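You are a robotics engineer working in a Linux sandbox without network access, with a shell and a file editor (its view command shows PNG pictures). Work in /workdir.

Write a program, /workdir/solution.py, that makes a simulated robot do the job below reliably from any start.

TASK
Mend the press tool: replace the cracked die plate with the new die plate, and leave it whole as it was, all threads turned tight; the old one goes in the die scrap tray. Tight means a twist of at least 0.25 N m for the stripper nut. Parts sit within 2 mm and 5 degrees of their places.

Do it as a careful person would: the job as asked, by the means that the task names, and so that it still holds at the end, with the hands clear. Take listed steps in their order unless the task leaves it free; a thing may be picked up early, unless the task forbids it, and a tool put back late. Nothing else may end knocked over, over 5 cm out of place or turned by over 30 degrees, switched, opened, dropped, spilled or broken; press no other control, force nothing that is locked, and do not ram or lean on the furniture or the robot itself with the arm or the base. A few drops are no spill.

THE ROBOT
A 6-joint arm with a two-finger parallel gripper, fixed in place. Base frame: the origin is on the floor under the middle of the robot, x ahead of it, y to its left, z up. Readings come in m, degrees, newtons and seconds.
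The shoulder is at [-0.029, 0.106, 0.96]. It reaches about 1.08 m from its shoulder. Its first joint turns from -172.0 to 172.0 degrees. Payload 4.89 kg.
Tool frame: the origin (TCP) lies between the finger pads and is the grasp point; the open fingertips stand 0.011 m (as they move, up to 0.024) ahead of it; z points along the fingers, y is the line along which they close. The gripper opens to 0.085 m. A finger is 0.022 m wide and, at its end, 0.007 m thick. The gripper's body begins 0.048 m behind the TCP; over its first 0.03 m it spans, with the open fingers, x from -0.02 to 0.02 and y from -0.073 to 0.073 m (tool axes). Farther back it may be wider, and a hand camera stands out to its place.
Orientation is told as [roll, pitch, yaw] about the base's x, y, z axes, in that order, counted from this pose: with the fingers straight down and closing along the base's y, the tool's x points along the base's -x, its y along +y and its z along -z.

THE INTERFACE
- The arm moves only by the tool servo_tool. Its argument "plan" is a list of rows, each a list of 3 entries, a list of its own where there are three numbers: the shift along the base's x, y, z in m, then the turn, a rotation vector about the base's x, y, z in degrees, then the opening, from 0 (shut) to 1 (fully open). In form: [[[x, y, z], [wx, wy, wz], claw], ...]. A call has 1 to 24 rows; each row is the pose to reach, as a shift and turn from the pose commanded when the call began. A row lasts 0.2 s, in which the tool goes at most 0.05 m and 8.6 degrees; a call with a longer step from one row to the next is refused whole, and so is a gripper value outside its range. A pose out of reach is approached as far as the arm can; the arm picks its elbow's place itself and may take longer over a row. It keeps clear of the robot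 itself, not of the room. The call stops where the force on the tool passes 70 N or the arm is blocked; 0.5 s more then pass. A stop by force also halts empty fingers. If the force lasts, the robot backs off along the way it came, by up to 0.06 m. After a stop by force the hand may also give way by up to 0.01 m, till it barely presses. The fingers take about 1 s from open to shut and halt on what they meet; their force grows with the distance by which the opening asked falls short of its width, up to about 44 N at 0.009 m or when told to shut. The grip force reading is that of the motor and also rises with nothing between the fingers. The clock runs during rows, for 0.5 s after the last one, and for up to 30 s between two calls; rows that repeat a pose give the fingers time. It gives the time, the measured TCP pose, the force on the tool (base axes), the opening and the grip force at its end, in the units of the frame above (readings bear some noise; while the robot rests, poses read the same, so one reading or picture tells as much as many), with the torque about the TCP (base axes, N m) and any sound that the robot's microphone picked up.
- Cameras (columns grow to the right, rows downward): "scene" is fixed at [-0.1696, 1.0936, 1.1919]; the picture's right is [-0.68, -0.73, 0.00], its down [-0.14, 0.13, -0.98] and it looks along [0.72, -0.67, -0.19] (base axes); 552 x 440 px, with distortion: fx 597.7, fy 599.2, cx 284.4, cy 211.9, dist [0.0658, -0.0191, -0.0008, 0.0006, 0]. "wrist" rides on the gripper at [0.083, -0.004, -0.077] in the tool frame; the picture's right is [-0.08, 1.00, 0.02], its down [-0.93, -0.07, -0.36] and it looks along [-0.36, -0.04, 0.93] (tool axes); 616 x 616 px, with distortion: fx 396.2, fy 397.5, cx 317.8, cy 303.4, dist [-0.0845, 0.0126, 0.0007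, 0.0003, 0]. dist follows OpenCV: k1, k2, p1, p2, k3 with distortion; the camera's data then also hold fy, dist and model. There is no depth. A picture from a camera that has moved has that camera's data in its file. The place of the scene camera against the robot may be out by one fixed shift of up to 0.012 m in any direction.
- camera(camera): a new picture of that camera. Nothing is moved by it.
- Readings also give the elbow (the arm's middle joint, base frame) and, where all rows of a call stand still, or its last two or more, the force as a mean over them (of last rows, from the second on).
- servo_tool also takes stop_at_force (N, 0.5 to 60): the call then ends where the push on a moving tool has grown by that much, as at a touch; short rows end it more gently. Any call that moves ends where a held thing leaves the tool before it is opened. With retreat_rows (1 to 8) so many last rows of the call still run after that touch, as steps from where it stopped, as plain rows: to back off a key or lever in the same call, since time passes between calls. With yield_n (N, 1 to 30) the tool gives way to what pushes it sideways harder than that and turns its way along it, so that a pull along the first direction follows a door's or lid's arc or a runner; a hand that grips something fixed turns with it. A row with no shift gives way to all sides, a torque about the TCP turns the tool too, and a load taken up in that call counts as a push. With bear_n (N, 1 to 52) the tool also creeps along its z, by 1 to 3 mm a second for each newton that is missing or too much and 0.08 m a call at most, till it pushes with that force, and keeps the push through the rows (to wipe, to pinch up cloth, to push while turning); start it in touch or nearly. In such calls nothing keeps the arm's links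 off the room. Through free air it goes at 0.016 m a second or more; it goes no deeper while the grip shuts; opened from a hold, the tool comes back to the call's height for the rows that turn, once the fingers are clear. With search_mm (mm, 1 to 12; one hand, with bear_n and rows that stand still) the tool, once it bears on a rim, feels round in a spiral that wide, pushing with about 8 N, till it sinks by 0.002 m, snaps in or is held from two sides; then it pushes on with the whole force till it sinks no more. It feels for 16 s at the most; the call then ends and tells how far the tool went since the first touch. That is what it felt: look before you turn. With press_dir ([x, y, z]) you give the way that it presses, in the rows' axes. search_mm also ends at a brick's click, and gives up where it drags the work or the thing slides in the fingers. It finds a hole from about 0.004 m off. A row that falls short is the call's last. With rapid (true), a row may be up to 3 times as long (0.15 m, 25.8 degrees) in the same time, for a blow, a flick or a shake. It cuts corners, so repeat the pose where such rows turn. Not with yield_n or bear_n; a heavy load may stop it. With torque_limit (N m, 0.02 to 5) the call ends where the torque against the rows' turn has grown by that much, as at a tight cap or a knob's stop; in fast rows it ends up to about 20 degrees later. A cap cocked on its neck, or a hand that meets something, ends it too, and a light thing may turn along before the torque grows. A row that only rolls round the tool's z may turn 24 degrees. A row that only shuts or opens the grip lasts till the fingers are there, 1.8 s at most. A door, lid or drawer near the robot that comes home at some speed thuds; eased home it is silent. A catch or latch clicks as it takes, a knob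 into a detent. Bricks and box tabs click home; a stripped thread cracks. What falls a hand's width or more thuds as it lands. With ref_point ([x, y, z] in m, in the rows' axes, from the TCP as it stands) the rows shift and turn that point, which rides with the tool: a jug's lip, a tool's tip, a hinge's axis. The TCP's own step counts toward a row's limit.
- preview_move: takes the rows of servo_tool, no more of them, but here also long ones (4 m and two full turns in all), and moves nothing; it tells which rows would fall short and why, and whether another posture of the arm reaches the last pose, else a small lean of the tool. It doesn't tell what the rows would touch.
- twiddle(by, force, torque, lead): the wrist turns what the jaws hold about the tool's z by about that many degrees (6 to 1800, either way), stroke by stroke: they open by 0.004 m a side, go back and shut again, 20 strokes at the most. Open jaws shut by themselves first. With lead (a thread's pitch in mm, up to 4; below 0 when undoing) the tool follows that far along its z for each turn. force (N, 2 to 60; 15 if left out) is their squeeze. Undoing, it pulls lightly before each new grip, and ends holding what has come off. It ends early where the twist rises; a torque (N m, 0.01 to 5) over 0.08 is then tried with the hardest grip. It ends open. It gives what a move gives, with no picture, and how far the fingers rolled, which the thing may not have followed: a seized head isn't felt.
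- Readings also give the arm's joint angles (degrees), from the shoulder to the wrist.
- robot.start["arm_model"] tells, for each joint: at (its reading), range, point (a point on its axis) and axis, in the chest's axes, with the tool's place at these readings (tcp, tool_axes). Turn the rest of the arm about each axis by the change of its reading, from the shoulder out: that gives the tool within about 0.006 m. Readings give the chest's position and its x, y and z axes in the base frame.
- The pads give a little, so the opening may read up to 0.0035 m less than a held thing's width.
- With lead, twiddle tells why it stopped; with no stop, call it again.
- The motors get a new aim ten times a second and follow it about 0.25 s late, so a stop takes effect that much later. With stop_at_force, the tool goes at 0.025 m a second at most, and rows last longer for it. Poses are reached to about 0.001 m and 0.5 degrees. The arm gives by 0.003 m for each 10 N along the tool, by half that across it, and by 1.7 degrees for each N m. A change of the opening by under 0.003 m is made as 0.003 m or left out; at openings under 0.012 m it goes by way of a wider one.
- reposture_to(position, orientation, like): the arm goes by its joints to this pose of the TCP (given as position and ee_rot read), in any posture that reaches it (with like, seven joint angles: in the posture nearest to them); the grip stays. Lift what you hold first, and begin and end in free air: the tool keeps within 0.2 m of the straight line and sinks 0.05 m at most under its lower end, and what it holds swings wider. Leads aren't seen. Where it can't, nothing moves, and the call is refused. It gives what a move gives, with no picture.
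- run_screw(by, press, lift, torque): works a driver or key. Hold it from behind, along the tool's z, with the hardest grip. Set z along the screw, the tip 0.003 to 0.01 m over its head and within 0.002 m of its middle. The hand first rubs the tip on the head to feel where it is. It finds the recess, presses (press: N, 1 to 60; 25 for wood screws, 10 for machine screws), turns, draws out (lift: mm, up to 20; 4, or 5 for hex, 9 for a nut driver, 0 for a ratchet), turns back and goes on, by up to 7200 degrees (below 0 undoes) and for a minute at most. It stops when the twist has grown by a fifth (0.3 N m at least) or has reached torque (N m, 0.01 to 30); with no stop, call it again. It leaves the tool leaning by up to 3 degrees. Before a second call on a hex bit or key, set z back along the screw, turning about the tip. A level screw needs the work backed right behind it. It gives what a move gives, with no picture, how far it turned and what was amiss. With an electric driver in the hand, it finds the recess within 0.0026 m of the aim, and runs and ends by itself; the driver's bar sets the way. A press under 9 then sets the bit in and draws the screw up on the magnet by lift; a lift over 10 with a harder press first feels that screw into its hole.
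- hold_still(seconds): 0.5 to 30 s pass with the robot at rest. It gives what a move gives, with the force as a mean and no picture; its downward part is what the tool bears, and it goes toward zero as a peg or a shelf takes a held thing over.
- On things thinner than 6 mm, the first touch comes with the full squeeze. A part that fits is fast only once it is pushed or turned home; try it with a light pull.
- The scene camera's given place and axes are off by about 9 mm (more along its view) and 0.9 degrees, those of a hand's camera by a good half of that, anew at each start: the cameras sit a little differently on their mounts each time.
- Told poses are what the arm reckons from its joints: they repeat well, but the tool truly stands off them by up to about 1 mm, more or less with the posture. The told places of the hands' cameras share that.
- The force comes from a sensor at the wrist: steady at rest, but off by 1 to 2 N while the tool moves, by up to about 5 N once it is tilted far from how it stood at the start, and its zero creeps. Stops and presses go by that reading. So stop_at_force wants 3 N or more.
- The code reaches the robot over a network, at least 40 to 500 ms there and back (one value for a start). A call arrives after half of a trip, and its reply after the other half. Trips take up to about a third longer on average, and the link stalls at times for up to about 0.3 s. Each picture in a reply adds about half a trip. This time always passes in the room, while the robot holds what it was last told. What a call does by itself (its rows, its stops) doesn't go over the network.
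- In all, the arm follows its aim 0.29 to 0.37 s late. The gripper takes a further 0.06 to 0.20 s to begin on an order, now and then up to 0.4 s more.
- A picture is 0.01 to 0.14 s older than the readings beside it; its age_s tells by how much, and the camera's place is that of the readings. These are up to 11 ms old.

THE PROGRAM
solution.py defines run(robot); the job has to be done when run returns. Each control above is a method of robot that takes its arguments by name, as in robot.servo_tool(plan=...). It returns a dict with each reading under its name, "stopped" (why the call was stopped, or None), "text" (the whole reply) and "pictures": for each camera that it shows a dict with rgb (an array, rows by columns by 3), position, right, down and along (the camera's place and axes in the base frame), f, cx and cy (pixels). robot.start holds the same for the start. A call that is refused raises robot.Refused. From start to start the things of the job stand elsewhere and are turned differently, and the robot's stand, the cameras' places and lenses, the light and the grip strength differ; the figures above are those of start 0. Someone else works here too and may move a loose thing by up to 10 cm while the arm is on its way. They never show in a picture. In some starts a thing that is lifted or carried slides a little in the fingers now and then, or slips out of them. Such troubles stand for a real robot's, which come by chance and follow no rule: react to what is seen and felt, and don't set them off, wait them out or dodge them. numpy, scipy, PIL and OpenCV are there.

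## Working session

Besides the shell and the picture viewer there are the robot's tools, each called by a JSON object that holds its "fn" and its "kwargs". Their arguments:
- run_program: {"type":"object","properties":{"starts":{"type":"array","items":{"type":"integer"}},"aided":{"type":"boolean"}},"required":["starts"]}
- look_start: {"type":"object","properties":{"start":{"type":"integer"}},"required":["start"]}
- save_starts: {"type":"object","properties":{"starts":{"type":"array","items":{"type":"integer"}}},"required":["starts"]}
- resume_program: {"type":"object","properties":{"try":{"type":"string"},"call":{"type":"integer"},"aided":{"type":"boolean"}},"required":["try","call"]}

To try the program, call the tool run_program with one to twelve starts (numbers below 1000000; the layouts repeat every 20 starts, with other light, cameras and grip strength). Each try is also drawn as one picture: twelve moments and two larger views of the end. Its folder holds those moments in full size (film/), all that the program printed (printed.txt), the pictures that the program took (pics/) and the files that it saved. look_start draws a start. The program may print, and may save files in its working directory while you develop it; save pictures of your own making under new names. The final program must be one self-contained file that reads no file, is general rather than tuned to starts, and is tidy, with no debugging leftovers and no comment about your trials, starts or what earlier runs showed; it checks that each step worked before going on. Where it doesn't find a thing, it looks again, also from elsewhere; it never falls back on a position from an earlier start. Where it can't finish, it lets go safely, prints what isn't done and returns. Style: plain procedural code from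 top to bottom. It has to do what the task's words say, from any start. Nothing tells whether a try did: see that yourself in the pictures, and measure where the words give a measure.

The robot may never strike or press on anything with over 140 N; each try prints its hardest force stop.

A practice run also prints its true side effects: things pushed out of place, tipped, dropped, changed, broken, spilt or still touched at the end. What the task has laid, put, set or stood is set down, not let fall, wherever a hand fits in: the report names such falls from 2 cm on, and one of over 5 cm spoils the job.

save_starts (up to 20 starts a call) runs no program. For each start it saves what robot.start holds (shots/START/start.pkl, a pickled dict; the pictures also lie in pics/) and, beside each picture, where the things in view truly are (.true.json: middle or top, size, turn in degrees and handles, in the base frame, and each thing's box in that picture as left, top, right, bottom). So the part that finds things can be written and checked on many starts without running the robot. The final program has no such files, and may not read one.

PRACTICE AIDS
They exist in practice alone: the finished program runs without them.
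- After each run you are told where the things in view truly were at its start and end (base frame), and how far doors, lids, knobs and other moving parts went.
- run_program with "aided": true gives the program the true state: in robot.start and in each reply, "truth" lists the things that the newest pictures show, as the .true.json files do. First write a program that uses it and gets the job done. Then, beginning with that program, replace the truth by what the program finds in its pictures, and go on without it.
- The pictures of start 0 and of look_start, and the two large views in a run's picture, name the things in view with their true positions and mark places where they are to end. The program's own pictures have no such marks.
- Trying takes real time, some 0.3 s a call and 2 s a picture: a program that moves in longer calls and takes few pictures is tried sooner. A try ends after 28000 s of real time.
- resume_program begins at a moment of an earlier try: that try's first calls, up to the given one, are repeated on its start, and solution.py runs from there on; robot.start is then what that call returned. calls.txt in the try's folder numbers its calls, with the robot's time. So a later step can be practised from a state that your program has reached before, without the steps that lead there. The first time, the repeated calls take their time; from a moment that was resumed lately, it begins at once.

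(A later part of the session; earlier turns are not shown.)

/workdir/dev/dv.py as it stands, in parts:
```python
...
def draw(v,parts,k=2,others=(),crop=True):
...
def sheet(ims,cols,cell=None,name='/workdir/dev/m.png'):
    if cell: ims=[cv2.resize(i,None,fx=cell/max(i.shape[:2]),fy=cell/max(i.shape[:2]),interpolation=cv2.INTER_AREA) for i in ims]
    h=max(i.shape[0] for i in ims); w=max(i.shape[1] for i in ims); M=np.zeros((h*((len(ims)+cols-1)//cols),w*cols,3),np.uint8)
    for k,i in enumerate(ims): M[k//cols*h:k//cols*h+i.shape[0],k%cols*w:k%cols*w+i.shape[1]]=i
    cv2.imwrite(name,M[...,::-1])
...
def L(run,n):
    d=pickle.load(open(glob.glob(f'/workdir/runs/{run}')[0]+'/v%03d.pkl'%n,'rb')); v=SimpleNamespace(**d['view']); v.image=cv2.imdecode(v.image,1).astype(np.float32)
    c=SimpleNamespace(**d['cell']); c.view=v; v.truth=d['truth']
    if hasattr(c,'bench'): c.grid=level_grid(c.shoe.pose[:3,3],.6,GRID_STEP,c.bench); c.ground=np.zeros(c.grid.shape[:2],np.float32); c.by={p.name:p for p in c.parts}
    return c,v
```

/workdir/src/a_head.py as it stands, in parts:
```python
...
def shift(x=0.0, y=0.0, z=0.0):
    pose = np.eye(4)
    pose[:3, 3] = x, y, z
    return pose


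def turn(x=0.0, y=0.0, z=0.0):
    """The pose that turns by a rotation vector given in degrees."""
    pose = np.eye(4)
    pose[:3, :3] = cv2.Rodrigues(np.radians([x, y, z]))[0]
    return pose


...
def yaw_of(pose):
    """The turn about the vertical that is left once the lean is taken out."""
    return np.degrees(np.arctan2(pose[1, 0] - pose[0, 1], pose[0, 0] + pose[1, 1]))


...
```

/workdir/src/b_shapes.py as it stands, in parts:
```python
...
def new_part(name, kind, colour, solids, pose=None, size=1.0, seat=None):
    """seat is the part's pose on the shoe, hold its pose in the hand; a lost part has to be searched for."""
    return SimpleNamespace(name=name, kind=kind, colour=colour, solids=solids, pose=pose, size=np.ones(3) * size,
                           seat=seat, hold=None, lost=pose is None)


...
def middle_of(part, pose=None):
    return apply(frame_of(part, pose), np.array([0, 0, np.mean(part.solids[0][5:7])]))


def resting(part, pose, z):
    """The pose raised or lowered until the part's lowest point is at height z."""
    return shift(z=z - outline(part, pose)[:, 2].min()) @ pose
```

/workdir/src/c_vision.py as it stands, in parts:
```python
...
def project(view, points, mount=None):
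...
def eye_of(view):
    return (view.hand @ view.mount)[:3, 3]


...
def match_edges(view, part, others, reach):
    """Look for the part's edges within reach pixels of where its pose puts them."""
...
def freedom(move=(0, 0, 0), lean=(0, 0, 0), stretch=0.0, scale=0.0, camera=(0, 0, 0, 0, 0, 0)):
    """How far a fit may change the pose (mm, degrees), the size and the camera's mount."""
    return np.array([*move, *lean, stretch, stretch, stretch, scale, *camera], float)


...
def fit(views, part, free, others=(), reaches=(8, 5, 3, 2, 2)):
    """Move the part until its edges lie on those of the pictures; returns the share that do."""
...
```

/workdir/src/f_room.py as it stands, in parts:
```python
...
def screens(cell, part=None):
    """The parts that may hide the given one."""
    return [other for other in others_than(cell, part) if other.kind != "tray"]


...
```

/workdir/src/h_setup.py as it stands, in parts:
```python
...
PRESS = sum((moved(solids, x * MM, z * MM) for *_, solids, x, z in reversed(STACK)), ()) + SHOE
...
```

View /workdir/runs/009_start3/film.png

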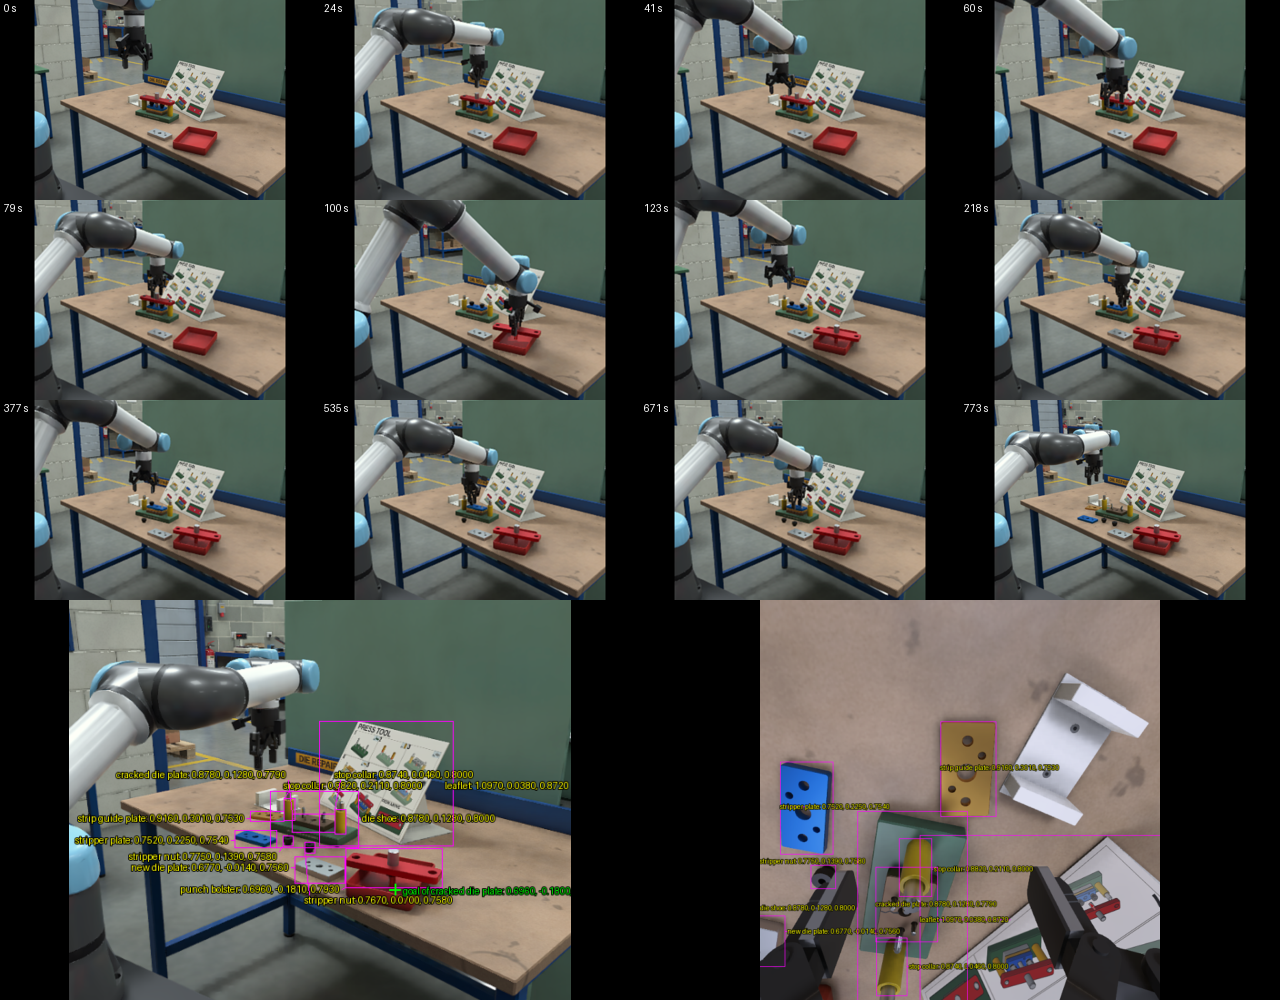

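```bash
cd /workdir && for s in 4 17; do echo == $s; cut -c1-200 runs/009_start$s/log.txt | head -40; done; echo == 18; grep -n -B3 -A12 "left the tool" runs/009_start18/log.txt | cut -c1-220; tail -12 runs/009_start18/log.txt | cut -c1-220
```

```text
== 4
[10|21] calibrate [0.78, 0.84, 0.23, 0.85, 0.46] [773.85 104.32 737.46] y-84.2 t0.0 0.933 [-5.39  0.59  6.67] (2.7s)
[13|35]   * servo_tool {'stop_at_force': 4} [0.6517, 0.0927, 0.7612] [-0.2, 0.0, 8.8] F [0.2, -0.2, 0.8] M [0.01, 0.0, 0.02] o 0.0 stopped in row 15: the force on the tool changed by as much as was as
[15|38]   * servo_tool {'stop_at_force': 3.5} [0.6517, 0.0926, 0.761] [-0.2, 0.0, 8.8] F [0.2, 0.1, 0.8] M [-0.04, 0.02, 0.03] o 0.0 stopped in row 8: the force on the tool changed by as much as was a
[15|38] touch -0.464
[19|49] search v6 scrap tray () True 0.713 [ 726.93 -144.87  737.  ] y96.9 t0.0 (0.3s)
[21|56] confirm v7 scrap tray True 0.73 [ 725.92 -150.51  737.  ] y96.9 t0.0 [0.98 0.92 1.11] (0.1s)
[21|56] search v6 new die plate () True 1.0 [ 590.61 -229.49  729.18] y62.4 t4.6 (0.7s)
[23|61] confirm v8 new die plate False 0.229 [ 590.45 -229.08  729.78] y62.1 t3.5 [0.93 0.93 0.93] (0.1s)
[26|68] search v9 new die plate () True 0.98 [ 590.3  -222.55  737.63] y62.9 t0.8 (0.6s)
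[29|77] confirm v10 new die plate False 0.384 [ 589.97 -228.61  732.63] y62.8 t0.0 [0.93 0.93 0.93] (0.1s)
[31|83] search v11 new die plate () True 1.0 [ 590.35 -228.19  733.17] y62.5 t1.0 (0.7s)
[33|90] confirm v12 new die plate False 0.377 [ 589.12 -229.74  733.28] y62.8 t0.0 [0.93 0.93 0.93] (0.1s)
[36|100] search v13 new die plate () True 0.805 [764.81 178.29 737.28] y7.6 t10.9 (0.7s)
[38|108] confirm v14 new die plate False 0.0 [768.52 177.61 735.82] y5.8 t7.6 [0.93 0.93 0.93] (0.1s)
[41|116] search v15 new die plate () True 0.974 [ 590.3  -226.5   735.82] y62.4 t0.5 (0.7s)
[43|124] confirm v16 new die plate False 0.324 [ 589.2  -228.05  737.  ] y62.6 t0.0 [0.93 0.93 0.93] (0.1s)
[46|132] search v17 new die plate () False False [ 589.2  -228.05  737.  ] y62.6 t0.0 (0.7s)
[49|145] search v18 new die plate () False False [ 589.2  -228.05  737.  ] y62.6 t0.0 (0.7s)
[49|145] end 22.053
== 17
[10|21] calibrate [0.83, 0.87, 0.9, 0.88, 0.94] [780.64 443.52 749.37] y-97.7 t0.0 0.92 [ 5.08  0.19 -2.74] (1.7s)
[14|36]   * servo_tool {'stop_at_force': 4} [0.6691, 0.5359, 0.7657] [0.1, 0.1, 41.5] F [0.2, 0.4, 0.4] M [-0.04, 0.03, 0.01] o 0.0 stopped in row 17: the force on the tool changed by as much as was a
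[16|39]   * servo_tool {'stop_at_force': 3.5} [0.6693, 0.5358, 0.7656] [0.1, 0.1, 41.5] F [0.0, 0.4, -0.1] M [-0.05, 0.0, 0.0] o 0.0 stopped in row 8: the force on the tool changed by as much as was a
[16|39] touch -7.773
[21|52] search v6 scrap tray () True 0.718 [626.44 354.23 741.6 ] y90.9 t0.0 (0.5s)
[23|58] confirm v7 scrap tray True 0.779 [627.59 356.49 741.6 ] y90.8 t0.0 [1.06 0.98 0.93] (0.1s)
[23|58] search v6 new die plate () False False None (0.7s)
[25|63] search v8 new die plate () False False None (0.6s)
[27|70] search v9 new die plate () True 0.978 [672.38  45.75 740.31] y-1.3 t0.0 (0.7s)
[29|77] confirm v10 new die plate True 0.981 [671.35  45.62 741.6 ] y-1.4 t0.0 [0.92 0.92 0.92] (0.1s)
[31|84] follow v11 scrap tray True 0.8 [627.78 356.53 741.6 ] y90.8 t0.0 (0.0s)
[33|88] follow v12 die shoe False 0.0 [780.64 443.52 741.6 ] y-97.7 t0.0 (0.0s)
[33|88] search v12 die shoe (False,) False False [780.64 443.52 741.6 ] y-97.7 t0.0 (0.0s)
[35|92] search v13 die shoe (False,) True 0.931 [780.39 442.9  741.6 ] y-97.7 t0.0 (0.1s)
[37|97] confirm v14 die shoe False 0.0 [780.25 443.59 741.6 ] y-97.7 t0.0 [0.92 0.92 0.92] (0.2s)
[39|100] search v15 die shoe (False,) False False [780.25 443.59 741.6 ] y-97.7 t0.0 (0.0s)
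[41|104] search v16 die shoe (False,) True 0.891 [779.59 442.37 741.6 ] y-97.7 t0.0 (0.1s)
[43|108] confirm v17 die shoe False 0.0 [780.12 443.58 741.6 ] y-97.7 t0.0 [0.92 0.92 0.92] (0.1s)
[45|112] search v18 die shoe (False,) False False [780.12 443.58 741.6 ] y-97.7 t0.0 (0.1s)
[47|116] search v19 die shoe (False,) True 0.859 [780.39 443.86 741.6 ] y-97.7 t0.0 (0.1s)
[49|120] confirm v20 die shoe False 0.0 [780.18 443.13 741.6 ] y-97.7 t0.0 [0.92 0.92 0.92] (0.1s)
[51|125] search v21 die shoe (False,) False False [780.18 443.13 741.6 ] y-97.7 t0.0 (0.0s)
[54|133] search v22 die shoe (False,) True 0.884 [779.69 442.46 741.6 ] y-98.0 t0.0 (0.4s)
[56|139] confirm v23 die shoe False 0.0 [780.4  443.34 741.6 ] y-97.7 t0.0 [0.92 0.92 0.92] (0.1s)
[56|139] end 14.926
== 18
36-[84|401] align [-0.46 -0.38 -0.15] [ 0.38 -0.24  0.  ] (0.0s)
37-[85|434]   * twiddle {'by': -1800, 'force': 45, 'torque': 1.5, 'lead': -1.25} [0.7977, 0.455, 0.836] [0.2, -0.3, 174.1] F [-0.1, 0.2, -1.5] M [-0.04, -0.01, -0.02] o 0.023 it has come off its thread and is still held 
38-[86|436] pick right nut 0.023 53.8 (0.5s)
39:[87|440]   * servo_tool {} [0.6909, 0.4593, 0.7926] [0.1, -0.1, 163.3] F [0.0, 0.0, -0.7] M [-0.01, -0.01, 0.02] o 0.0 stopped in row 14: the held thing left the tool; the commanded pose is now the measured on   
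40-[91|449] follow v21 die shoe True 0.811 [791.59 483.5  741.5 ] y-76.9 t0.0 (0.0s)
41-[91|449] follow v21 right nut False 0.023 [798.19 454.75 799.99] y-76.9 t0.0 (0.0s)
42-[91|449] search v21 right nut (True,) True 0.959 [690.83 465.91 739.24] y-75.3 t4.5 (1.3s)
43-[93|455] confirm v22 right nut True 0.983 [690.52 464.64 741.5 ] y-75.2 t0.0 [0.96 0.96 0.96] (0.1s)
44-[95|460] follow v23 new die plate True 0.827 [678.74 350.01 738.57] y121.3 t4.1 (0.0s)
45-[95|460] follow v23 right nut True 0.962 [691.47 465.54 741.5 ] y-75.2 t0.0 (0.0s)
46-[97|465] follow v24 right nut True 0.981 [691.2 464.9 741.5] y-75.2 t0.0 (0.0s)
47-[97|465] best_grip right nut [691.2  464.9  771.07] y14.8 t0.0 hold [  0.    -0.   -29.57] y-90.0 t0.0 (0.3s)
48-[104|483] pick right nut 0.023 53.9 (0.3s)
49-[106|486] hold right nut 0.755 [ 0.84 -0.1  -1.49] [ 0.06 -0.54  0.  ]
50-[109|491] align [-0.74 -0.19 -0.1 ] [-0.13 -0.07  0.08] (0.0s)
51-[110|494]   * servo_tool {'stop_at_force': 5} [0.6692, 0.5299, 0.7711] [-0.2, 0.4, 13.1] F [0.1, 0.3, -0.6] M [-0.05, 0.0, 0.02] o 0.023 stopped in row 12: the force on the tool changed by as much as was asked; the co
[593|2203] follow v108 cracked die plate True 0.799 [661.77 452.2  741.5 ] y-105.4 t0.0 (0.0s)
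[596|2212] follow v109 scrap tray True 0.86 [914.36 169.48 741.5 ] y96.0 t0.0 (0.0s)
[599|2221] follow v110 cracked die plate True 0.854 [662.26 451.72 741.5 ] y-106.2 t0.0 (0.0s)
[599|2221] best_grip cracked die plate [662.26 451.72 763.64] y73.8 t0.0 hold [ -0.    -0.   -22.14] y-180.0 t0.0 (0.1s)
[605|2235] align [ 0.04 -1.22 -0.44] [0.15 0.16 0.1 ] (0.0s)
[607|2240] pick cracked die plate 0.052 52.9 (0.2s)
[609|2242] hold cracked die plate 0.772 [ 1.35  0.03 -0.59] [0.09 0.03 0.13]
[612|2248] align [ 0.29  1.01 -0.5 ] [-0.15 -0.07  0.04] (0.0s)
[613|2251]   * servo_tool {'stop_at_force': 5} [0.6613, 0.4505, 0.7631] [0.2, -0.1, 73.4] F [0.3, 0.5, -3.5] M [-0.17, 0.09, -0.01] o 0.052 stopped in row 12: the force on the tool changed by as much as was asked; the co
[613|2251] lower cracked die plate -1.126 (0.0s)
[618|2260] follow v112 cracked die plate True 0.758 [662.09 451.82 741.5 ] y-107.5 t0.0 (0.0s)
[618|2260] end 26.455
```

```bash
cd /workdir && cat > dev/t10.py <<'E'
exec(open('dev/dv.py').read())
ims=[]
for run,ns in (('009_start4',(6,8,9)),('009_start17',(9,10,11))):
    for n in ns:
        c,v=L(run,n); ims.append(draw(v,[p for p in c.parts if p.pose is not None and p.name in('die shoe',)],1,screens(c,c.shoe),False))
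sheet(ims,3,560)
E
python dev/t10.py
```

```text
(no output)
```

View /workdir/dev/m.png

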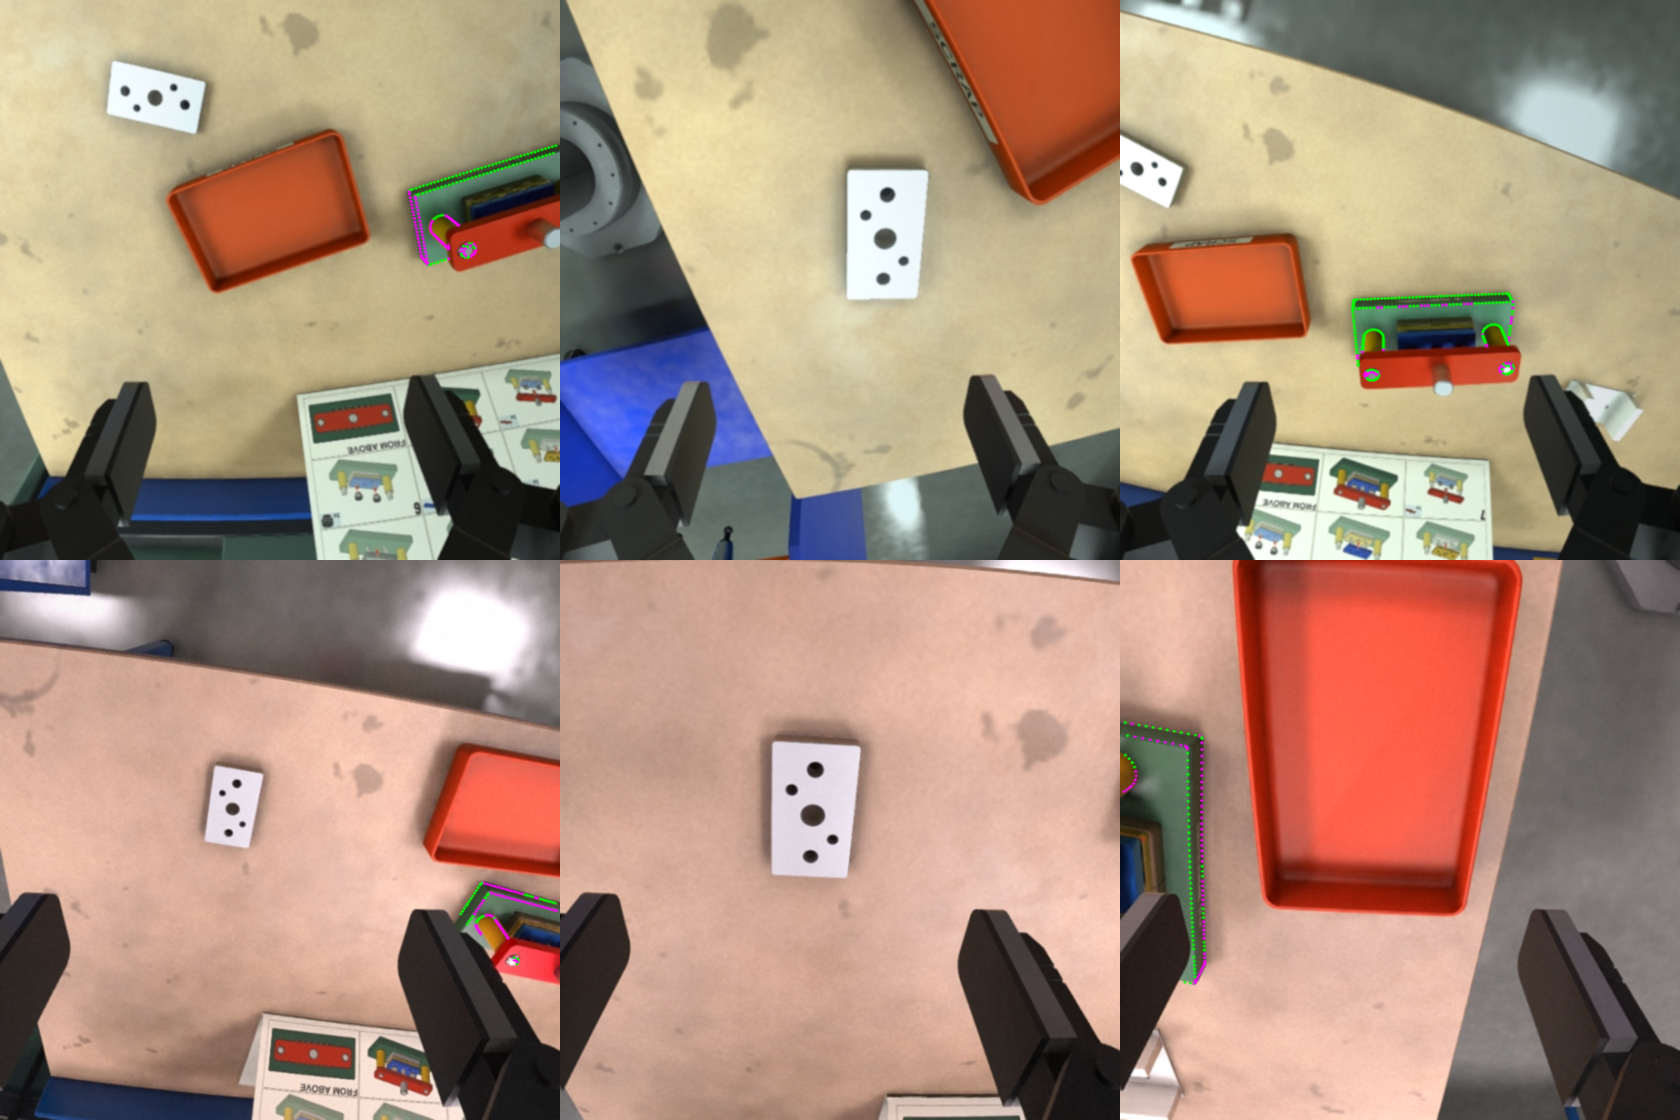

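```bash
cd /workdir && grep -h calibrate runs/00[89]_start*/log.txt | cut -c1-160; cat > dev/t10.py <<'E'
exec(open('dev/dv.py').read())
ims=[]
c,v=L('009_start4',6)
press=new_part('p','shoe','red',PRESS,c.shoe.pose,c.shoe.size)
for n in (1,2,3,4,5):
    _,v=L('009_start4',n); v.mount=c.mount; ims.append(draw(v,[press],1,(),False))
c,v=L('009_start17',12); ims.append(draw(v,[c.shoe],1,screens(c,c.shoe),False)); print(match_edges(v,c.shoe,screens(c,c.shoe),2).share)
sheet(ims,3,560)
E
python dev/t10.py
```

```text
[10|20] calibrate [0.78, 0.85, 0.9, 0.84, 0.92] [802.36 381.02 747.37] y-97.0 t0.0 1.071 [-2.7  -0.36  2.1 ] (1.9s)
[10|19] calibrate [0.85, 0.84, 0.94, 0.88, 0.95] [694.34 372.57 748.38] y-92.1 t0.0 0.977 [-5.34 -4.22  6.58] (1.7s)
[10|20] calibrate [0.87, 0.86, 0.95, 0.87, 0.96] [576.56 556.67 734.22] y-81.8 t0.0 1.012 [-3.83 -2.6   0.04] (1.7s)
[10|22] calibrate [0.79, 0.84, 0.93, 0.84, 0.93] [746.3  374.11 744.4 ] y-103.6 t0.0 0.975 [ 5.12  1.7  -0.21] (1.7s)
[10|22] calibrate [0.8, 0.81, 0.93, 0.8, 0.91] [766.81 191.18 745.75] y-108.2 t0.0 1.035 [-1.47 -1.15  4.85] (1.8s)
[10|22] calibrate [0.85, 0.84, 0.91, 0.84, 0.95] [803.69 445.26 732.35] y-78.1 t0.0 1.055 [ 1.8  -0.07 -2.92] (1.6s)
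[10|21] calibrate [0.83, 0.87, 0.9, 0.88, 0.94] [780.64 443.52 749.37] y-97.7 t0.0 0.92 [ 5.08  0.19 -2.74] (1.7s)
[10|24] calibrate [0.8, 0.79, 0.9, 0.81, 0.92] [791.31 483.69 744.29] y-76.9 t0.0 0.958 [ 1.58  2.66 -1.97] (1.6s)
[10|20] calibrate [0.86, 0.87, 0.93, 0.87, 0.96] [658.83 522.5  738.35] y-65.2 t0.0 0.95 [ 1.13 -1.12  1.45] (1.6s)
[10|20] calibrate [0.82, 0.85, 0.9, 0.84, 0.93] [878.52 128.85 753.63] y-92.6 t0.0 1.053 [-4.05  0.46  5.87] (1.7s)
[10|21] calibrate [0.78, 0.84, 0.23, 0.85, 0.46] [773.85 104.32 737.46] y-84.2 t0.0 0.933 [-5.39  0.59  6.67] (2.7s)
[10|18] calibrate [0.76, 0.72, 0.72, 0.74, 0.78] [ 718.99 -315.16  741.95] y-164.2 t0.0 0.916 [ 0.1   2.45 -0.2 ] (1.6s)
[10|19] calibrate [0.82, 0.86, 0.91, 0.88, 0.93] [787.2  110.01 742.9 ] y-102.2 t0.0 1.037 [-3.52 -2.71  9.62] (1.6s)
0.33760683760683763
```

View /workdir/dev/m.png

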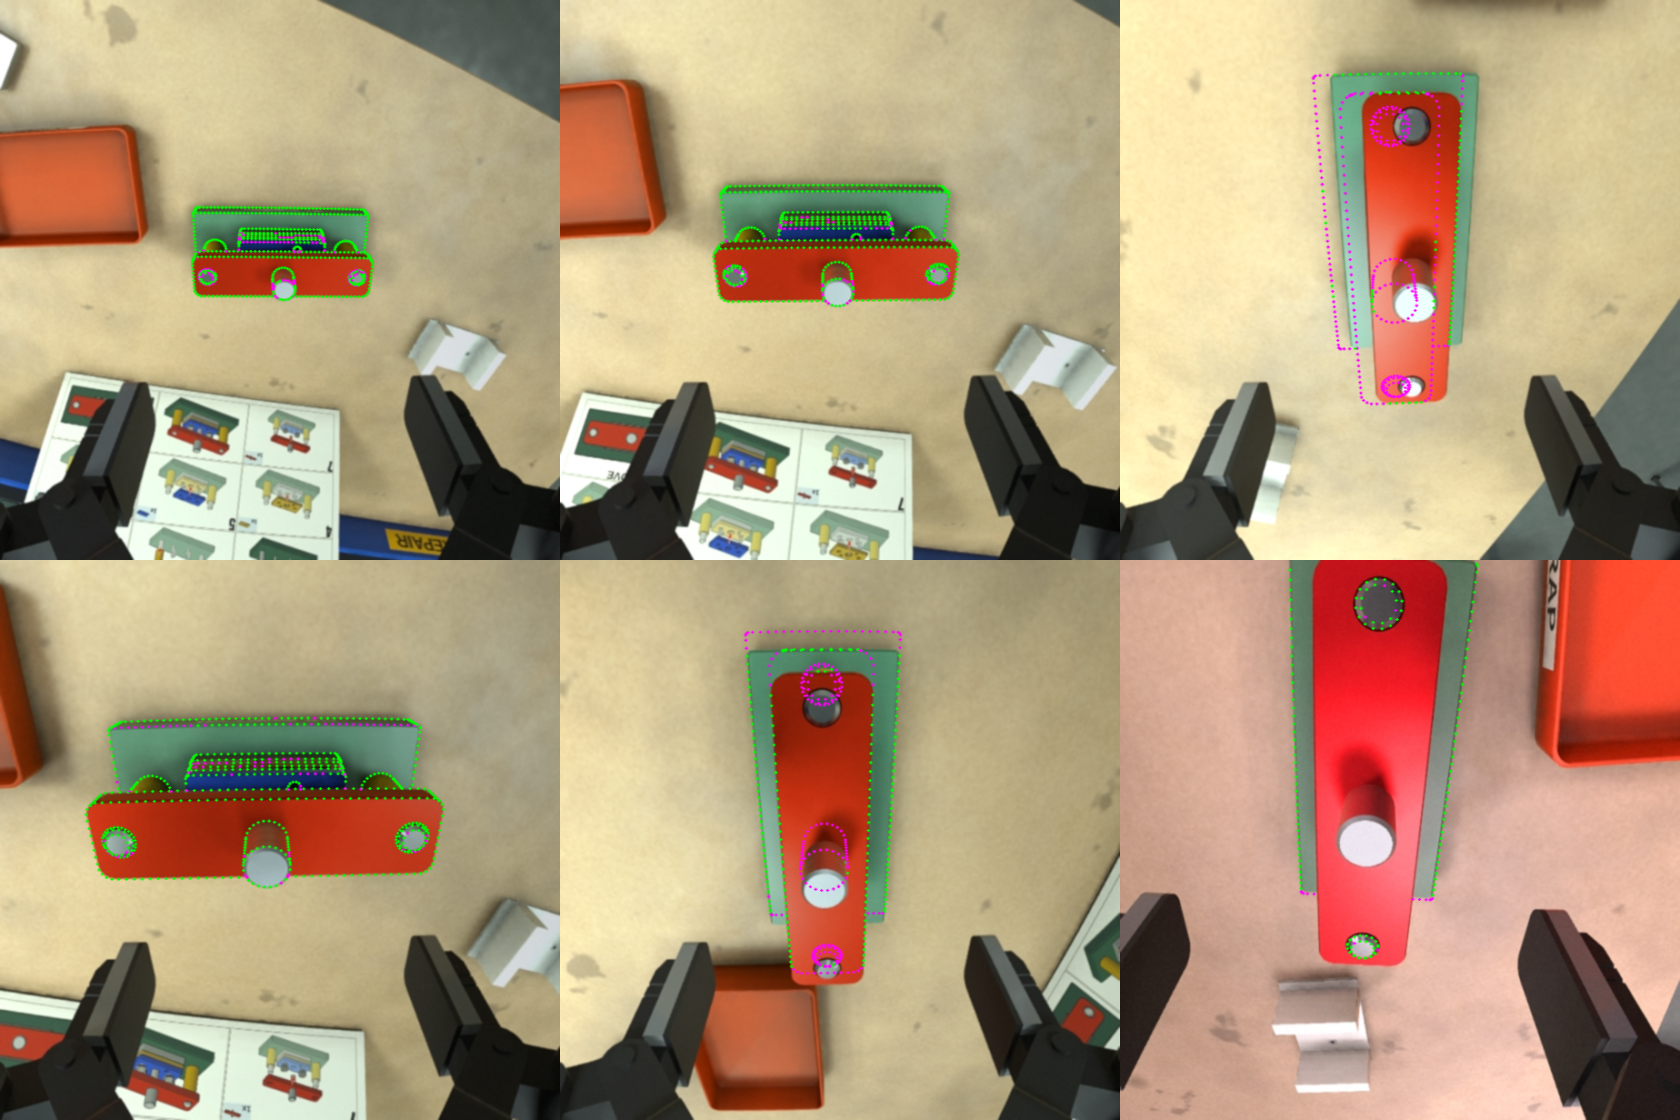

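```bash
cd /workdir && cat > dev/t11.py <<'E'
exec(open('dev/dv.py').read())
# did anything move by itself?
for run in sorted(glob.glob('runs/00[89]_start*')):
    last={}; out=[]
    for f in sorted(glob.glob(run+'/v*.pkl')):
        d=pickle.load(open(f,'rb'))
        for t in d['truth']:
            if 'centre' not in t or t['name'] in('stripper nut','stop collar'): continue
            c=np.array(t['centre'])
            if t['name'] in last and np.linalg.norm(c-last[t['name']])>.004 and (t['name'] not in('punch bolster','stripper plate','strip guide plate','cracked die plate','new die plate') or t['name']=='new die plate' and abs(c[2]-last[t['name']][2])<.002):
                out.append((f[-7:-4],t['name'],np.round((c-last[t['name']])*1000)))
            last[t['name']]=c
    print(run,out)
d=pickle.load(open('runs/009_start18/v001.pkl','rb'))
for t in d['truth']: print(t)
E
python dev/t11.py | cut -c1-420
```

```text
runs/008_start2 [('047', 'die shoe', array([ -4., -10.,   0.]))]
runs/009_start1 []
runs/009_start11 []
runs/009_start13 []
runs/009_start14 []
runs/009_start15 []
runs/009_start17 []
runs/009_start18 []
runs/009_start19 []
runs/009_start3 []
runs/009_start4 []
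runs/009_start5 []
runs/009_start7 [('065', 'new die plate', array([-16.,  -5.,   0.])), ('065', 'die shoe', array([-17.,  -5.,   0.]))]
{'name': 'new die plate', 'centre': [0.675, 0.35, 0.747], 'size': [0.093, 0.052, 0.013], 'yaw': -59.0, 'tilt': 0, 'foot_top_z': [0.741, 0.754]}
{'name': 'strip guide plate', 'centre': [0.792, 0.484, 0.779], 'size': [0.093, 0.048, 0.008], 'yaw': -77.0, 'tilt': 0, 'foot_top_z': [0.775, 0.783]}
{'name': 'stripper plate', 'centre': [0.792, 0.484, 0.788], 'size': [0.093, 0.044, 0.01], 'yaw': -77.0, 'tilt': 0, 'foot_top_z': [0.783, 0.793]}
{'name': 'stop collar', 'centre': [0.775, 0.557, 0.788], 'size': [0.025, 0.025, 0.052], 'yaw': -77.0, 'tilt': 0, 'foot_top_z': [0.762, 0.814]}
{'name': 'stop collar', 'centre': [0.808, 0.41, 0.788], 'size': [0.025, 0.025, 0.052], 'yaw': -77.0, 'tilt': 0, 'foot_top_z': [0.762, 0.814]}
{'name': 'punch bolster', 'centre': [0.792, 0.484, 0.825], 'size': [0.179, 0.044, 0.073], 'yaw': -77.0, 'tilt': 0, 'foot_top_z': [0.788, 0.861]}
{'name': 'stripper nut', 'centre': [0.785, 0.513, 0.801], 'size': [0.023, 0.023, 0.017], 'yaw': -77.0, 'tilt': 0, 'foot_top_z': [0.793, 0.81]}
{'name': 'stripper nut', 'centre': [0.798, 0.454, 0.801], 'size': [0.023, 0.023, 0.017], 'yaw': -77.0, 'tilt': 0, 'foot_top_z': [0.793, 0.81]}
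{'name': 'cracked die plate', 'centre': [0.792, 0.484, 0.769], 'size': [0.093, 0.052, 0.013], 'yaw': -77.0, 'tilt': 0, 'foot_top_z': [0.762, 0.775]}
{'name': 'die scrap tray', 'top': [0.915, 0.169, 0.744], 'size': [0.169, 0.116], 'yaw': -85.0}
{'name': 'die shoe', 'centre': [0.792, 0.484, 0.788], 'size': [0.197, 0.089, 0.094], 'yaw': -77.0, 'tilt': 0, 'foot_top_z': [0.741, 0.835]}
```

```bash
cd /workdir && grep -h "hold .* nut\|short .* nut" runs/009_start*/log.txt | cut -c1-100 | paste - - | head -50; grep -h "^\[.*\] lower .* nut" runs/009_start*/log.txt | awk '{printf "%s ", $5}'
```

```text
[80|406] hold right nut 0.748 [-0.46  0.14 -0.43] [-0.02 -0.17 -0.  ]	[114|694] hold left nut 0.715 [ 0.6   0.16 -0.52] [-0.05 -0.07 -0.  ]
[270|1002] hold left nut 0.871 [ 0.25  0.12 -1.36] [-0.03 -0.57 -0.  ]	[274|1008] short left nut 7.551
[299|1252] hold right nut 0.814 [ 0.05  0.1  -1.19] [-0.04 -0.26 -0.  ]	[303|1258] short right nut 7.724
[73|332] hold right nut 0.738 [ 0.29  0.07 -1.22] [ 0.01  0.14 -0.  ]	[103|565] hold left nut 0.763 [-0.95 -0.05 -1.84] [ 0.    0.27 -0.  ]
[256|879] hold left nut 0.811 [-0.16 -0.07 -1.19] [ 0.02 -0.43  0.  ]	[260|886] short left nut 5.881
[282|1073] hold right nut 0.816 [-0.29 -0.08 -0.84] [ 0.03  0.02 -0.  ]	[286|1079] short right nut 6.028
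[76|387] hold right nut 0.714 [ 1.11 -0.1  -0.75] [ 0.02 -0.49  0.  ]	[113|676] hold left nut 0.743 [ 0.   -0.11  0.15] [ 0.03  0.56 -0.  ]
[265|992] hold left nut 0.879 [-0.82 -0.07 -0.75] [ 0.04 -0.47  0.  ]	[269|999] short left nut 7.898
[296|1228] hold right nut 0.813 [-0.33 -0.1  -0.94] [ 0.05  0.05 -0.  ]	[297|1231] short right nut 7.703
[74|378] hold right nut 0.735 [-0.4  -0.08 -1.75] [0.03 0.01 0.  ]	[113|683] hold left nut 0.778 [-0.03 -0.08 -1.32] [ 0.02  0.04 -0.  ]
[327|1123] hold left nut 0.8 [ 0.18 -0.08 -1.01] [ 0.04  0.16 -0.  ]	[329|1126] short left nut 8.072
[357|1348] hold right nut 0.788 [ 1.03 -0.08 -1.14] [ 0.05 -0.31  0.  ]	[361|1355] short right nut 7.937
[76|434] hold right nut 0.722 [ 0.43 -0.02 -1.69] [-0.01  0.15  0.  ]	[110|764] hold left nut 0.688 [ 0.29 -0.02 -0.98] [-0.01 -0.92 -0.  ]
[282|1166] hold left nut 0.818 [-0.21 -0.1  -0.75] [ 0.02 -0.38  0.  ]	[286|1172] short left nut 9.102
[313|1426] hold right nut 0.801 [-0.86 -0.08 -1.11] [ 0.01 -0.03  0.  ]	[317|1433] short right nut 9.135
[106|486] hold right nut 0.755 [ 0.84 -0.1  -1.49] [ 0.06 -0.54  0.  ]	[142|773] hold left nut 0.692 [ 0.8  -0.1  -0.97] [ 0.01 -0.37  0.  ]
[324|1212] hold left nut 0.65 [ 0.27 -0.1  -1.97] [ 0.05 -0.18  0.  ]	[328|1220] short left nut 7.357
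[355|1476] hold right nut 0.705 [-0.02 -0.1  -2.13] [-0.   -0.09 -0.  ]	[357|1481] short right nut 7.797
[75|368] hold right nut 0.792 [ 0.37  0.13 -0.33] [-0.05  0.11  0.  ]	[109|641] hold left nut 0.777 [ 0.04  0.22 -0.33] [-0.06  0.03  0.  ]
[300|1064] hold left nut 0.76 [ 0.21  0.12 -0.38] [-0.04 -0.07 -0.  ]	[304|1071] short left nut 7.014
[331|1298] hold right nut 0.76 [-0.49  0.11 -0.05] [-0.04 -0.16 -0.  ]	[335|1305] short right nut 7.246
[75|359] hold right nut 0.715 [ 0.96  0.24 -0.66] [-0.07 -0.75 -0.  ]	[113|631] hold left nut 0.713 [-0.38  0.2  -1.36] [-0.05 -0.03 -0.  ]
[79|374] hold right nut 0.741 [ 0.45 -0.09 -1.26] [ 0.04 -0.06  0.  ]	[114|653] hold left nut 0.774 [ 1.05 -0.08 -0.81] [ 0.05  0.31 -0.  ]
[270|941] hold left nut 0.813 [ 0.64 -0.04 -1.46] [ 0.04 -1.16  0.  ]	[272|944] short left nut 6.549
[300|1176] hold right nut 0.772 [ 0.78 -0.07 -2.23] [ 0.08 -0.99  0.  ]	[304|1182] short right nut 6.072
[79|370] hold right nut 0.813 [ 0.72  0.52 -0.25] [-0.19  0.22  0.  ]	[113|624] hold left nut 0.782 [-0.75  0.49 -1.44] [-0.17  1.14  0.  ]
[274|941] hold left nut 0.8 [ 0.56  0.51 -0.98] [-0.19 -0.28 -0.  ]	[278|947] short left nut 6.257
[305|1156] hold right nut 0.83 [-0.59  0.43 -0.85] [-0.2  -0.01 -0.  ]	[309|1162] short right nut 6.083
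[335|1243] hold right nut 0.499 [ 0.45  0.36 -1.35] [-0.14 -2.02 -0.  ]	[339|1250] short right nut -3.107
-1.938 -2.134 7.551 7.724 -1.523 -1.251 5.881 6.028 -1.649 -1.543 7.898 7.703 -1.196 -1.47 8.072 7.937 -1.363 -1.049 9.102 9.135 -1.463 -1.944 7.357 7.797 -0.305 -0.302 7.014 7.246 -1.914 -1.903 -2.895 -2.937 6.549 6.072 -1.618 -1.719 6.257 6.083 -3.107 
```

```bash
cd /workdir && grep -n -A9 "hold left nut 0.8 \|hold right nut 0.83" runs/009_start7/log.txt | cut -c1-250; cat > dev/t11.py <<'E'
exec(open('dev/dv.py').read())
for n in range(48,66):
    d=pickle.load(open('runs/009_start7/v%03d.pkl'%n,'rb'))
    print(n,d['view']['hand'][:3,3]*1000,round(yaw_of(d['view']['hand'])),[(t['centre'],t['tilt']) for t in d['truth'] if t['name']=='stripper nut'])
E
python dev/t11.py
```

```text
142:[274|941] hold left nut 0.8 [ 0.56  0.51 -0.98] [-0.19 -0.28 -0.  ]
143-[278|947]   * servo_tool {'stop_at_force': 5} [0.7935, 0.1419, 0.8275] [0.1, 0.2, -102.2] F [0.1, 0.0, 0.7] M [-0.02, -0.04, 0.02] o 0.025 stopped in row 8: the force on the tool changed by as much as was asked; the commanded pos   
144-[278|947] lower left nut 6.257 (0.0s)
145-[278|947] short left nut 6.257
146-[279|1017]   * twiddle {'by': 1800, 'force': 45, 'torque': 0.4, 'lead': 1.25} [0.7929, 0.1412, 0.8246] [0.0, 0.6, -153.0] F [0.2, -0.1, 0.2] M [0.01, -0.01, 0.02] o 0.037   950.0 
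147-[280|1017] nut on stud 0.796 [ 0.   -0.    2.96] [-0.96 -0.41  0.37]
148-[283|1021] align [-0.66 -0.12 -0.11] [ 0.05 -0.09  0.  ] (0.0s)
149-[284|1091]   * twiddle {'by': 1800, 'force': 45, 'torque': 0.4, 'lead': 1.25} [0.7933, 0.1399, 0.8221] [0.1, 0.0, -153.0] F [0.2, -0.2, 0.2] M [0.02, 0.01, 0.0] o 0.037   900.0 
150-[285|1091] nut on stud 0.624 [-0.    0.   -0.11] [-1.14 -1.19  1.04]
151-[289|1122]   * twiddle {'by': 1800, 'force': 45, 'torque': 0.4, 'lead': 1.25} [0.7935, 0.1415, 0.8212] [0.0, 0.1, -40.1] F [-0.3, -0.3, 0.0] M [0.03, -0.06, 0.02] o 0.037 the twist at the wrist rose to the torque asked for  104.0 
--
160:[305|1156] hold right nut 0.83 [-0.59  0.43 -0.85] [-0.2  -0.01 -0.  ]
161-[308|1160] align [-0.01  0.25 -0.5 ] [-0.03  0.32 -0.19] (0.0s)
162-[309|1162]   * servo_tool {'stop_at_force': 5} [0.7809, 0.0792, 0.8272] [0.7, 0.1, 77.6] F [-1.2, -1.4, -2.7] M [-0.06, 0.02, -0.01] o 0.025 stopped in row 7: the force on the tool changed by as much as was asked; the commanded pos   
163-[309|1162] lower right nut 6.083 (0.0s)
164-[309|1162] short right nut 6.083
165-[310|1186]   * twiddle {'by': 1800, 'force': 45, 'torque': 0.4, 'lead': 1.25} [0.7807, 0.08, 0.8261] [-0.1, 0.5, 27.6] F [-0.1, 0.2, -0.1] M [-0.06, -0.03, 0.0] o 0.0 the grip shut on nothing  230.0 
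166-[311|1188]   * twiddle {'by': 1800, 'force': 45, 'torque': 0.4, 'lead': 1.25} [0.7807, 0.08, 0.8261] [0.0, 0.5, 27.6] F [0.1, 0.0, 0.1] M [-0.02, 0.0, 0.0] o 0.0 the jaws are shut, and hold nothing  0.0 
167-[315|1195] follow v55 die shoe True 0.858 [787.19 110.13 733.8 ] y-102.1 t0.0 (0.0s)
168-[315|1195] follow v55 right nut False 0.081 [780.43  78.7  789.79] y77.9 t0.0 (0.0s)
169-[315|1195] search v55 right nut (True,) True 0.79 [643.69 157.5  736.67] y148.3 t33.3 (1.3s)
48 [668.89  69.78 903.69] -42 [([0.668, 0.069, 0.743], 0), ([0.686, 0.135, 0.743], 0)]
49 [794.   141.24 841.37] -103 [([0.794, 0.14, 0.821], 1), ([0.686, 0.135, 0.743], 0)]
50 [792.87 141.33 824.58] -153 [([0.793, 0.141, 0.803], 0), ([0.686, 0.135, 0.743], 0)]
51 [792.97 140.76 822.17] -153 [([0.793, 0.141, 0.8], 0), ([0.686, 0.135, 0.743], 0)]
52 [788.22 110.13 903.36] 78 [([0.793, 0.141, 0.799], 0), ([0.686, 0.135, 0.743], 0)]
53 [686.34 135.16 904.04] -42 [([0.793, 0.141, 0.799], 0), ([0.686, 0.135, 0.743], 0)]
54 [780.57  78.55 841.37] 78 [([0.793, 0.141, 0.799], 0), ([0.78, 0.077, 0.821], 1)]
55 [787.65 110.61 903.88] 78 [([0.794, 0.141, 0.799], 0), ([0.644, 0.157, 0.743], 180)]
56 [604.58 146.59 843.54] -33 [([0.794, 0.141, 0.799], 0), ([0.644, 0.157, 0.743], 180)]
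57 [ 707.06   69.93 1073.51] 6 [([0.794, 0.141, 0.799], 0), ([0.644, 0.157, 0.743], 180)]
58 [607.86 148.84 844.5 ] 33 [([0.794, 0.141, 0.799], 0), ([0.644, 0.157, 0.743], 180)]
59 [787.45 109.87 903.77] 78 [([0.794, 0.141, 0.799], 0), ([0.644, 0.157, 0.743], 180)]
60 [644.67 158.09 903.51] 32 [([0.794, 0.141, 0.799], 0), ([0.644, 0.157, 0.743], 180)]
61 [780.09  78.81 843.44] 78 [([0.794, 0.141, 0.799], 0), ([0.779, 0.077, 0.829], 179)]
62 [780.13  79.41 818.79] -152 []
63 [779.94  78.9  817.85] -152 [([0.793, 0.141, 0.799], 0), ([0.78, 0.078, 0.8], 180)]
64 [787.92 110.59 903.75] 78 [([0.793, 0.141, 0.799], 0), ([0.78, 0.078, 0.799], 180)]
65 [787.1  110.7  903.66] 78 [([0.781, 0.136, 0.799], 0), ([0.759, 0.075, 0.801], 180)]
```

```bash
cd /workdir && cat > dev/t11.py <<'E'
exec(open('dev/dv.py').read())
ims=[]
def crop(v,p,k=7):
    a=draw(v,[p],k); q=copy(p)
    px=project(v,middle_of(p)); r=int(.022*400/np.linalg.norm(eye_of(v)-middle_of(p))); x,y=px.astype(int)
    im=np.clip(255*(v.image[y-r:y+r,x-r:x+r]/255)**.55,0,255).astype(np.uint8)
    return [cv2.resize(im,None,fx=5,fy=5,interpolation=cv2.INTER_CUBIC),a]
for run,n,name in (('009_start7',54,'right nut'),('009_start1',0,'left nut'),('009_start18',0,'left nut')):
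    if not n:
        for n in range(45,80):
            c,v=L(run,n)
            if c.loaded and c.reading['opening']<.03: break
    c,v=L(run,n); p=c.by[name]; p.pose=v.hand@p.hold; print(fit([v],p,freedom((5,5,0)))); ims+=crop(v,p)
c,v=L('009_start7',58); p=c.by['right nut']; p.pose=resting(p,shift(.644,.157,0)@turn(x=180),c.bench); print(fit([v],p,freedom((5,5,0)))); ims+=crop(v,p)
sheet(ims,4,420)
E
python dev/t11.py
```

```text
0.7455125451087952
0.7395833134651184
0.5509092807769775
0.8050093650817871
```

View /workdir/dev/m.png

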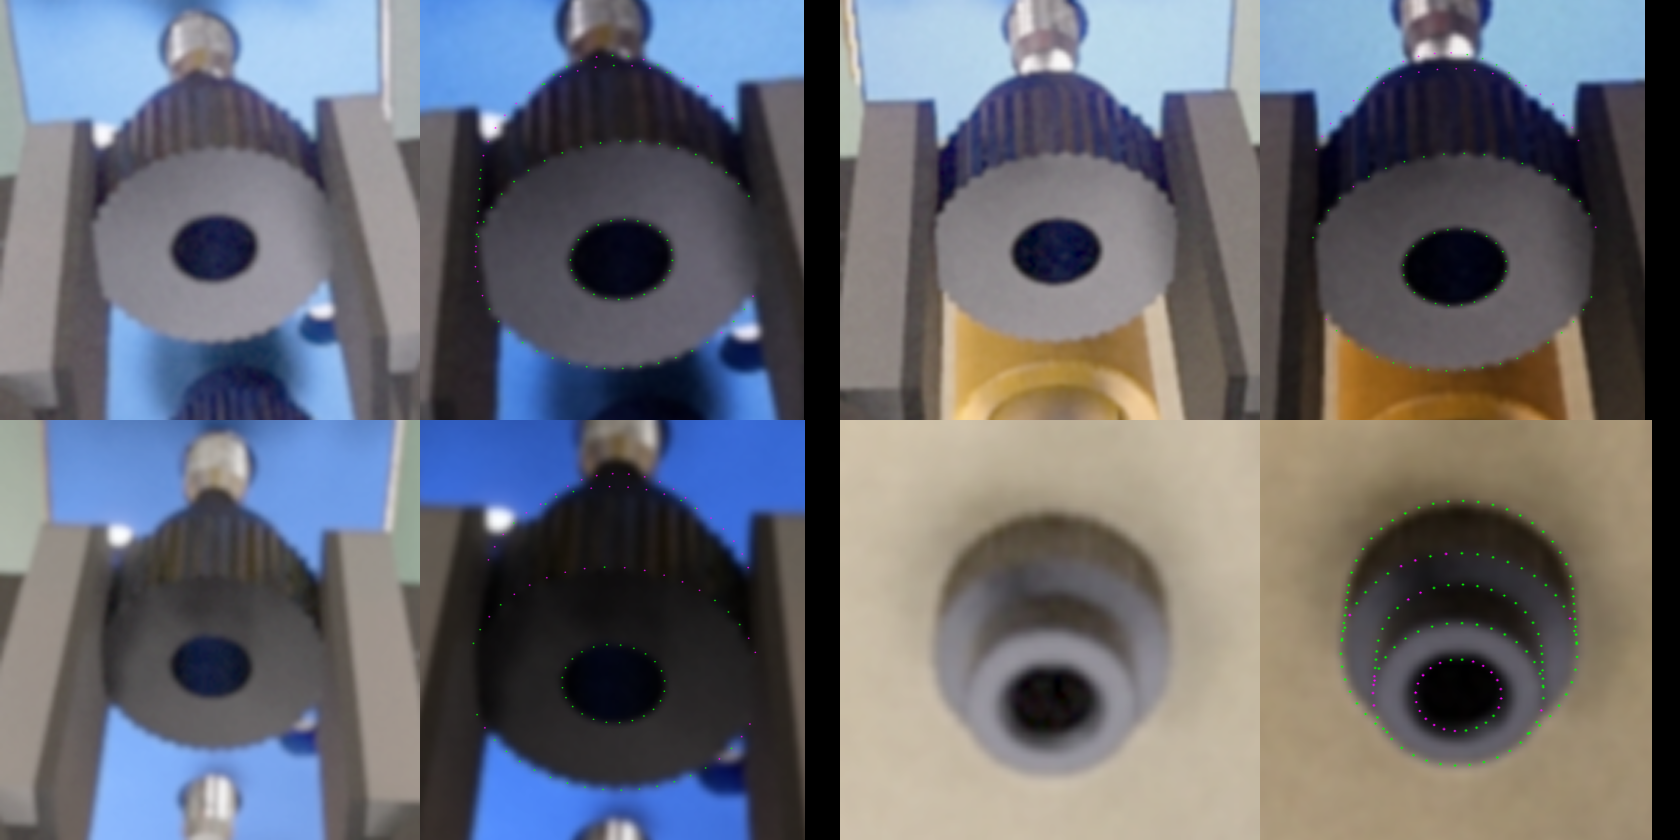

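```bash
cd /workdir && grep -n "twiddle" runs/009_start7/calls.txt | head -5 | cut -c1-200; cat > solution.py <<'E'
import numpy as np
from scipy.spatial.transform import Rotation as Ro
def run(robot):
    S={'r':robot.start}
    p0=np.array(S['r']['position']); y0=S['r']['ee_rot'][2]
    print(p0,S['r']['ee_rot'],S['r']['joint angles'][-1],S['r']['contact_force'])
    def R(): return Ro.from_euler('xyz',S['r']['ee_rot'],degrees=True)
    def go(p,yaw=None,n=4,dy=0,**k):
        d=np.array(p)-S['r']['position'] if p is not None else np.zeros(3)
        w=(Ro.from_euler('z',yaw,degrees=True)*R().inv()).as_rotvec(degrees=True) if yaw is not None else np.array([0,0,dy])
        plan=[[(d*(i+1)/n).tolist(),(w*(i+1)/n).tolist(),0] for i in range(n)]
        S['r']=robot.servo_tool(plan=plan+plan[-1:],**k); return S['r']
    def P(): return np.array(S['r']['position'])
    def show(t):
        r=S['r']; print(' ',t,np.round((P()-p0)*1000,1).tolist(),r['contact_force'],(r['stopped'] or '')[17:40])
    def pull(t):
        r=go(P()+[0,0,.004],n=4,stop_at_force=4); show(t); return bool(r['stopped'])
    go(p0+[0,0,.012])
    for off in [(0,0),(.6,0),(0,1),(-1.4,0),(0,-1.8),(2.4,0),(0,3.2)]:
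        print('off',off); q=p0+[off[0]/1000,off[1]/1000,0]
        go(q+[0,0,.008],y0,n=10); go(q+[0,0,.008],y0)
        go(q-[0,0,.012],n=8,stop_at_force=5); show('touch')
        c=pull('pull')
        if not c:
            go(q-[0,0,.012],n=8,stop_at_force=5)
            go(None,dy=-90,n=6,bear_n=5); show('turned'); c=pull('pull2')
        if not c:
            go(q-[0,0,.012],n=8,stop_at_force=5)
            r=go(None,n=2,bear_n=8,search_mm=4); show('search'); print('   ',[l for l in r['text'].split('\n') if 'touch' in l or 'felt' in l or 'search' in l], r['time'])
            go(None,dy=-90,n=6,bear_n=5); show('turned'); c=pull('pull3')
        if c:
            go(P()-[0,0,.0005])
            S['r']=robot.twiddle(by=-900,force=45,lead=-1.25,torque=1.5); show('undo %s'%S['r']['fingers rolled'])
            if 'still held' not in (S['r']['stopped'] or ''): print(S['r']['stopped']); return
        go(P()+[0,0,.008])
E
```

```text
61:61 200.4 s twiddle
66:66 270.7 s twiddle
71:71 342.9 s twiddle
76:76 365.6 s twiddle
100:100 478.8 s twiddle
```

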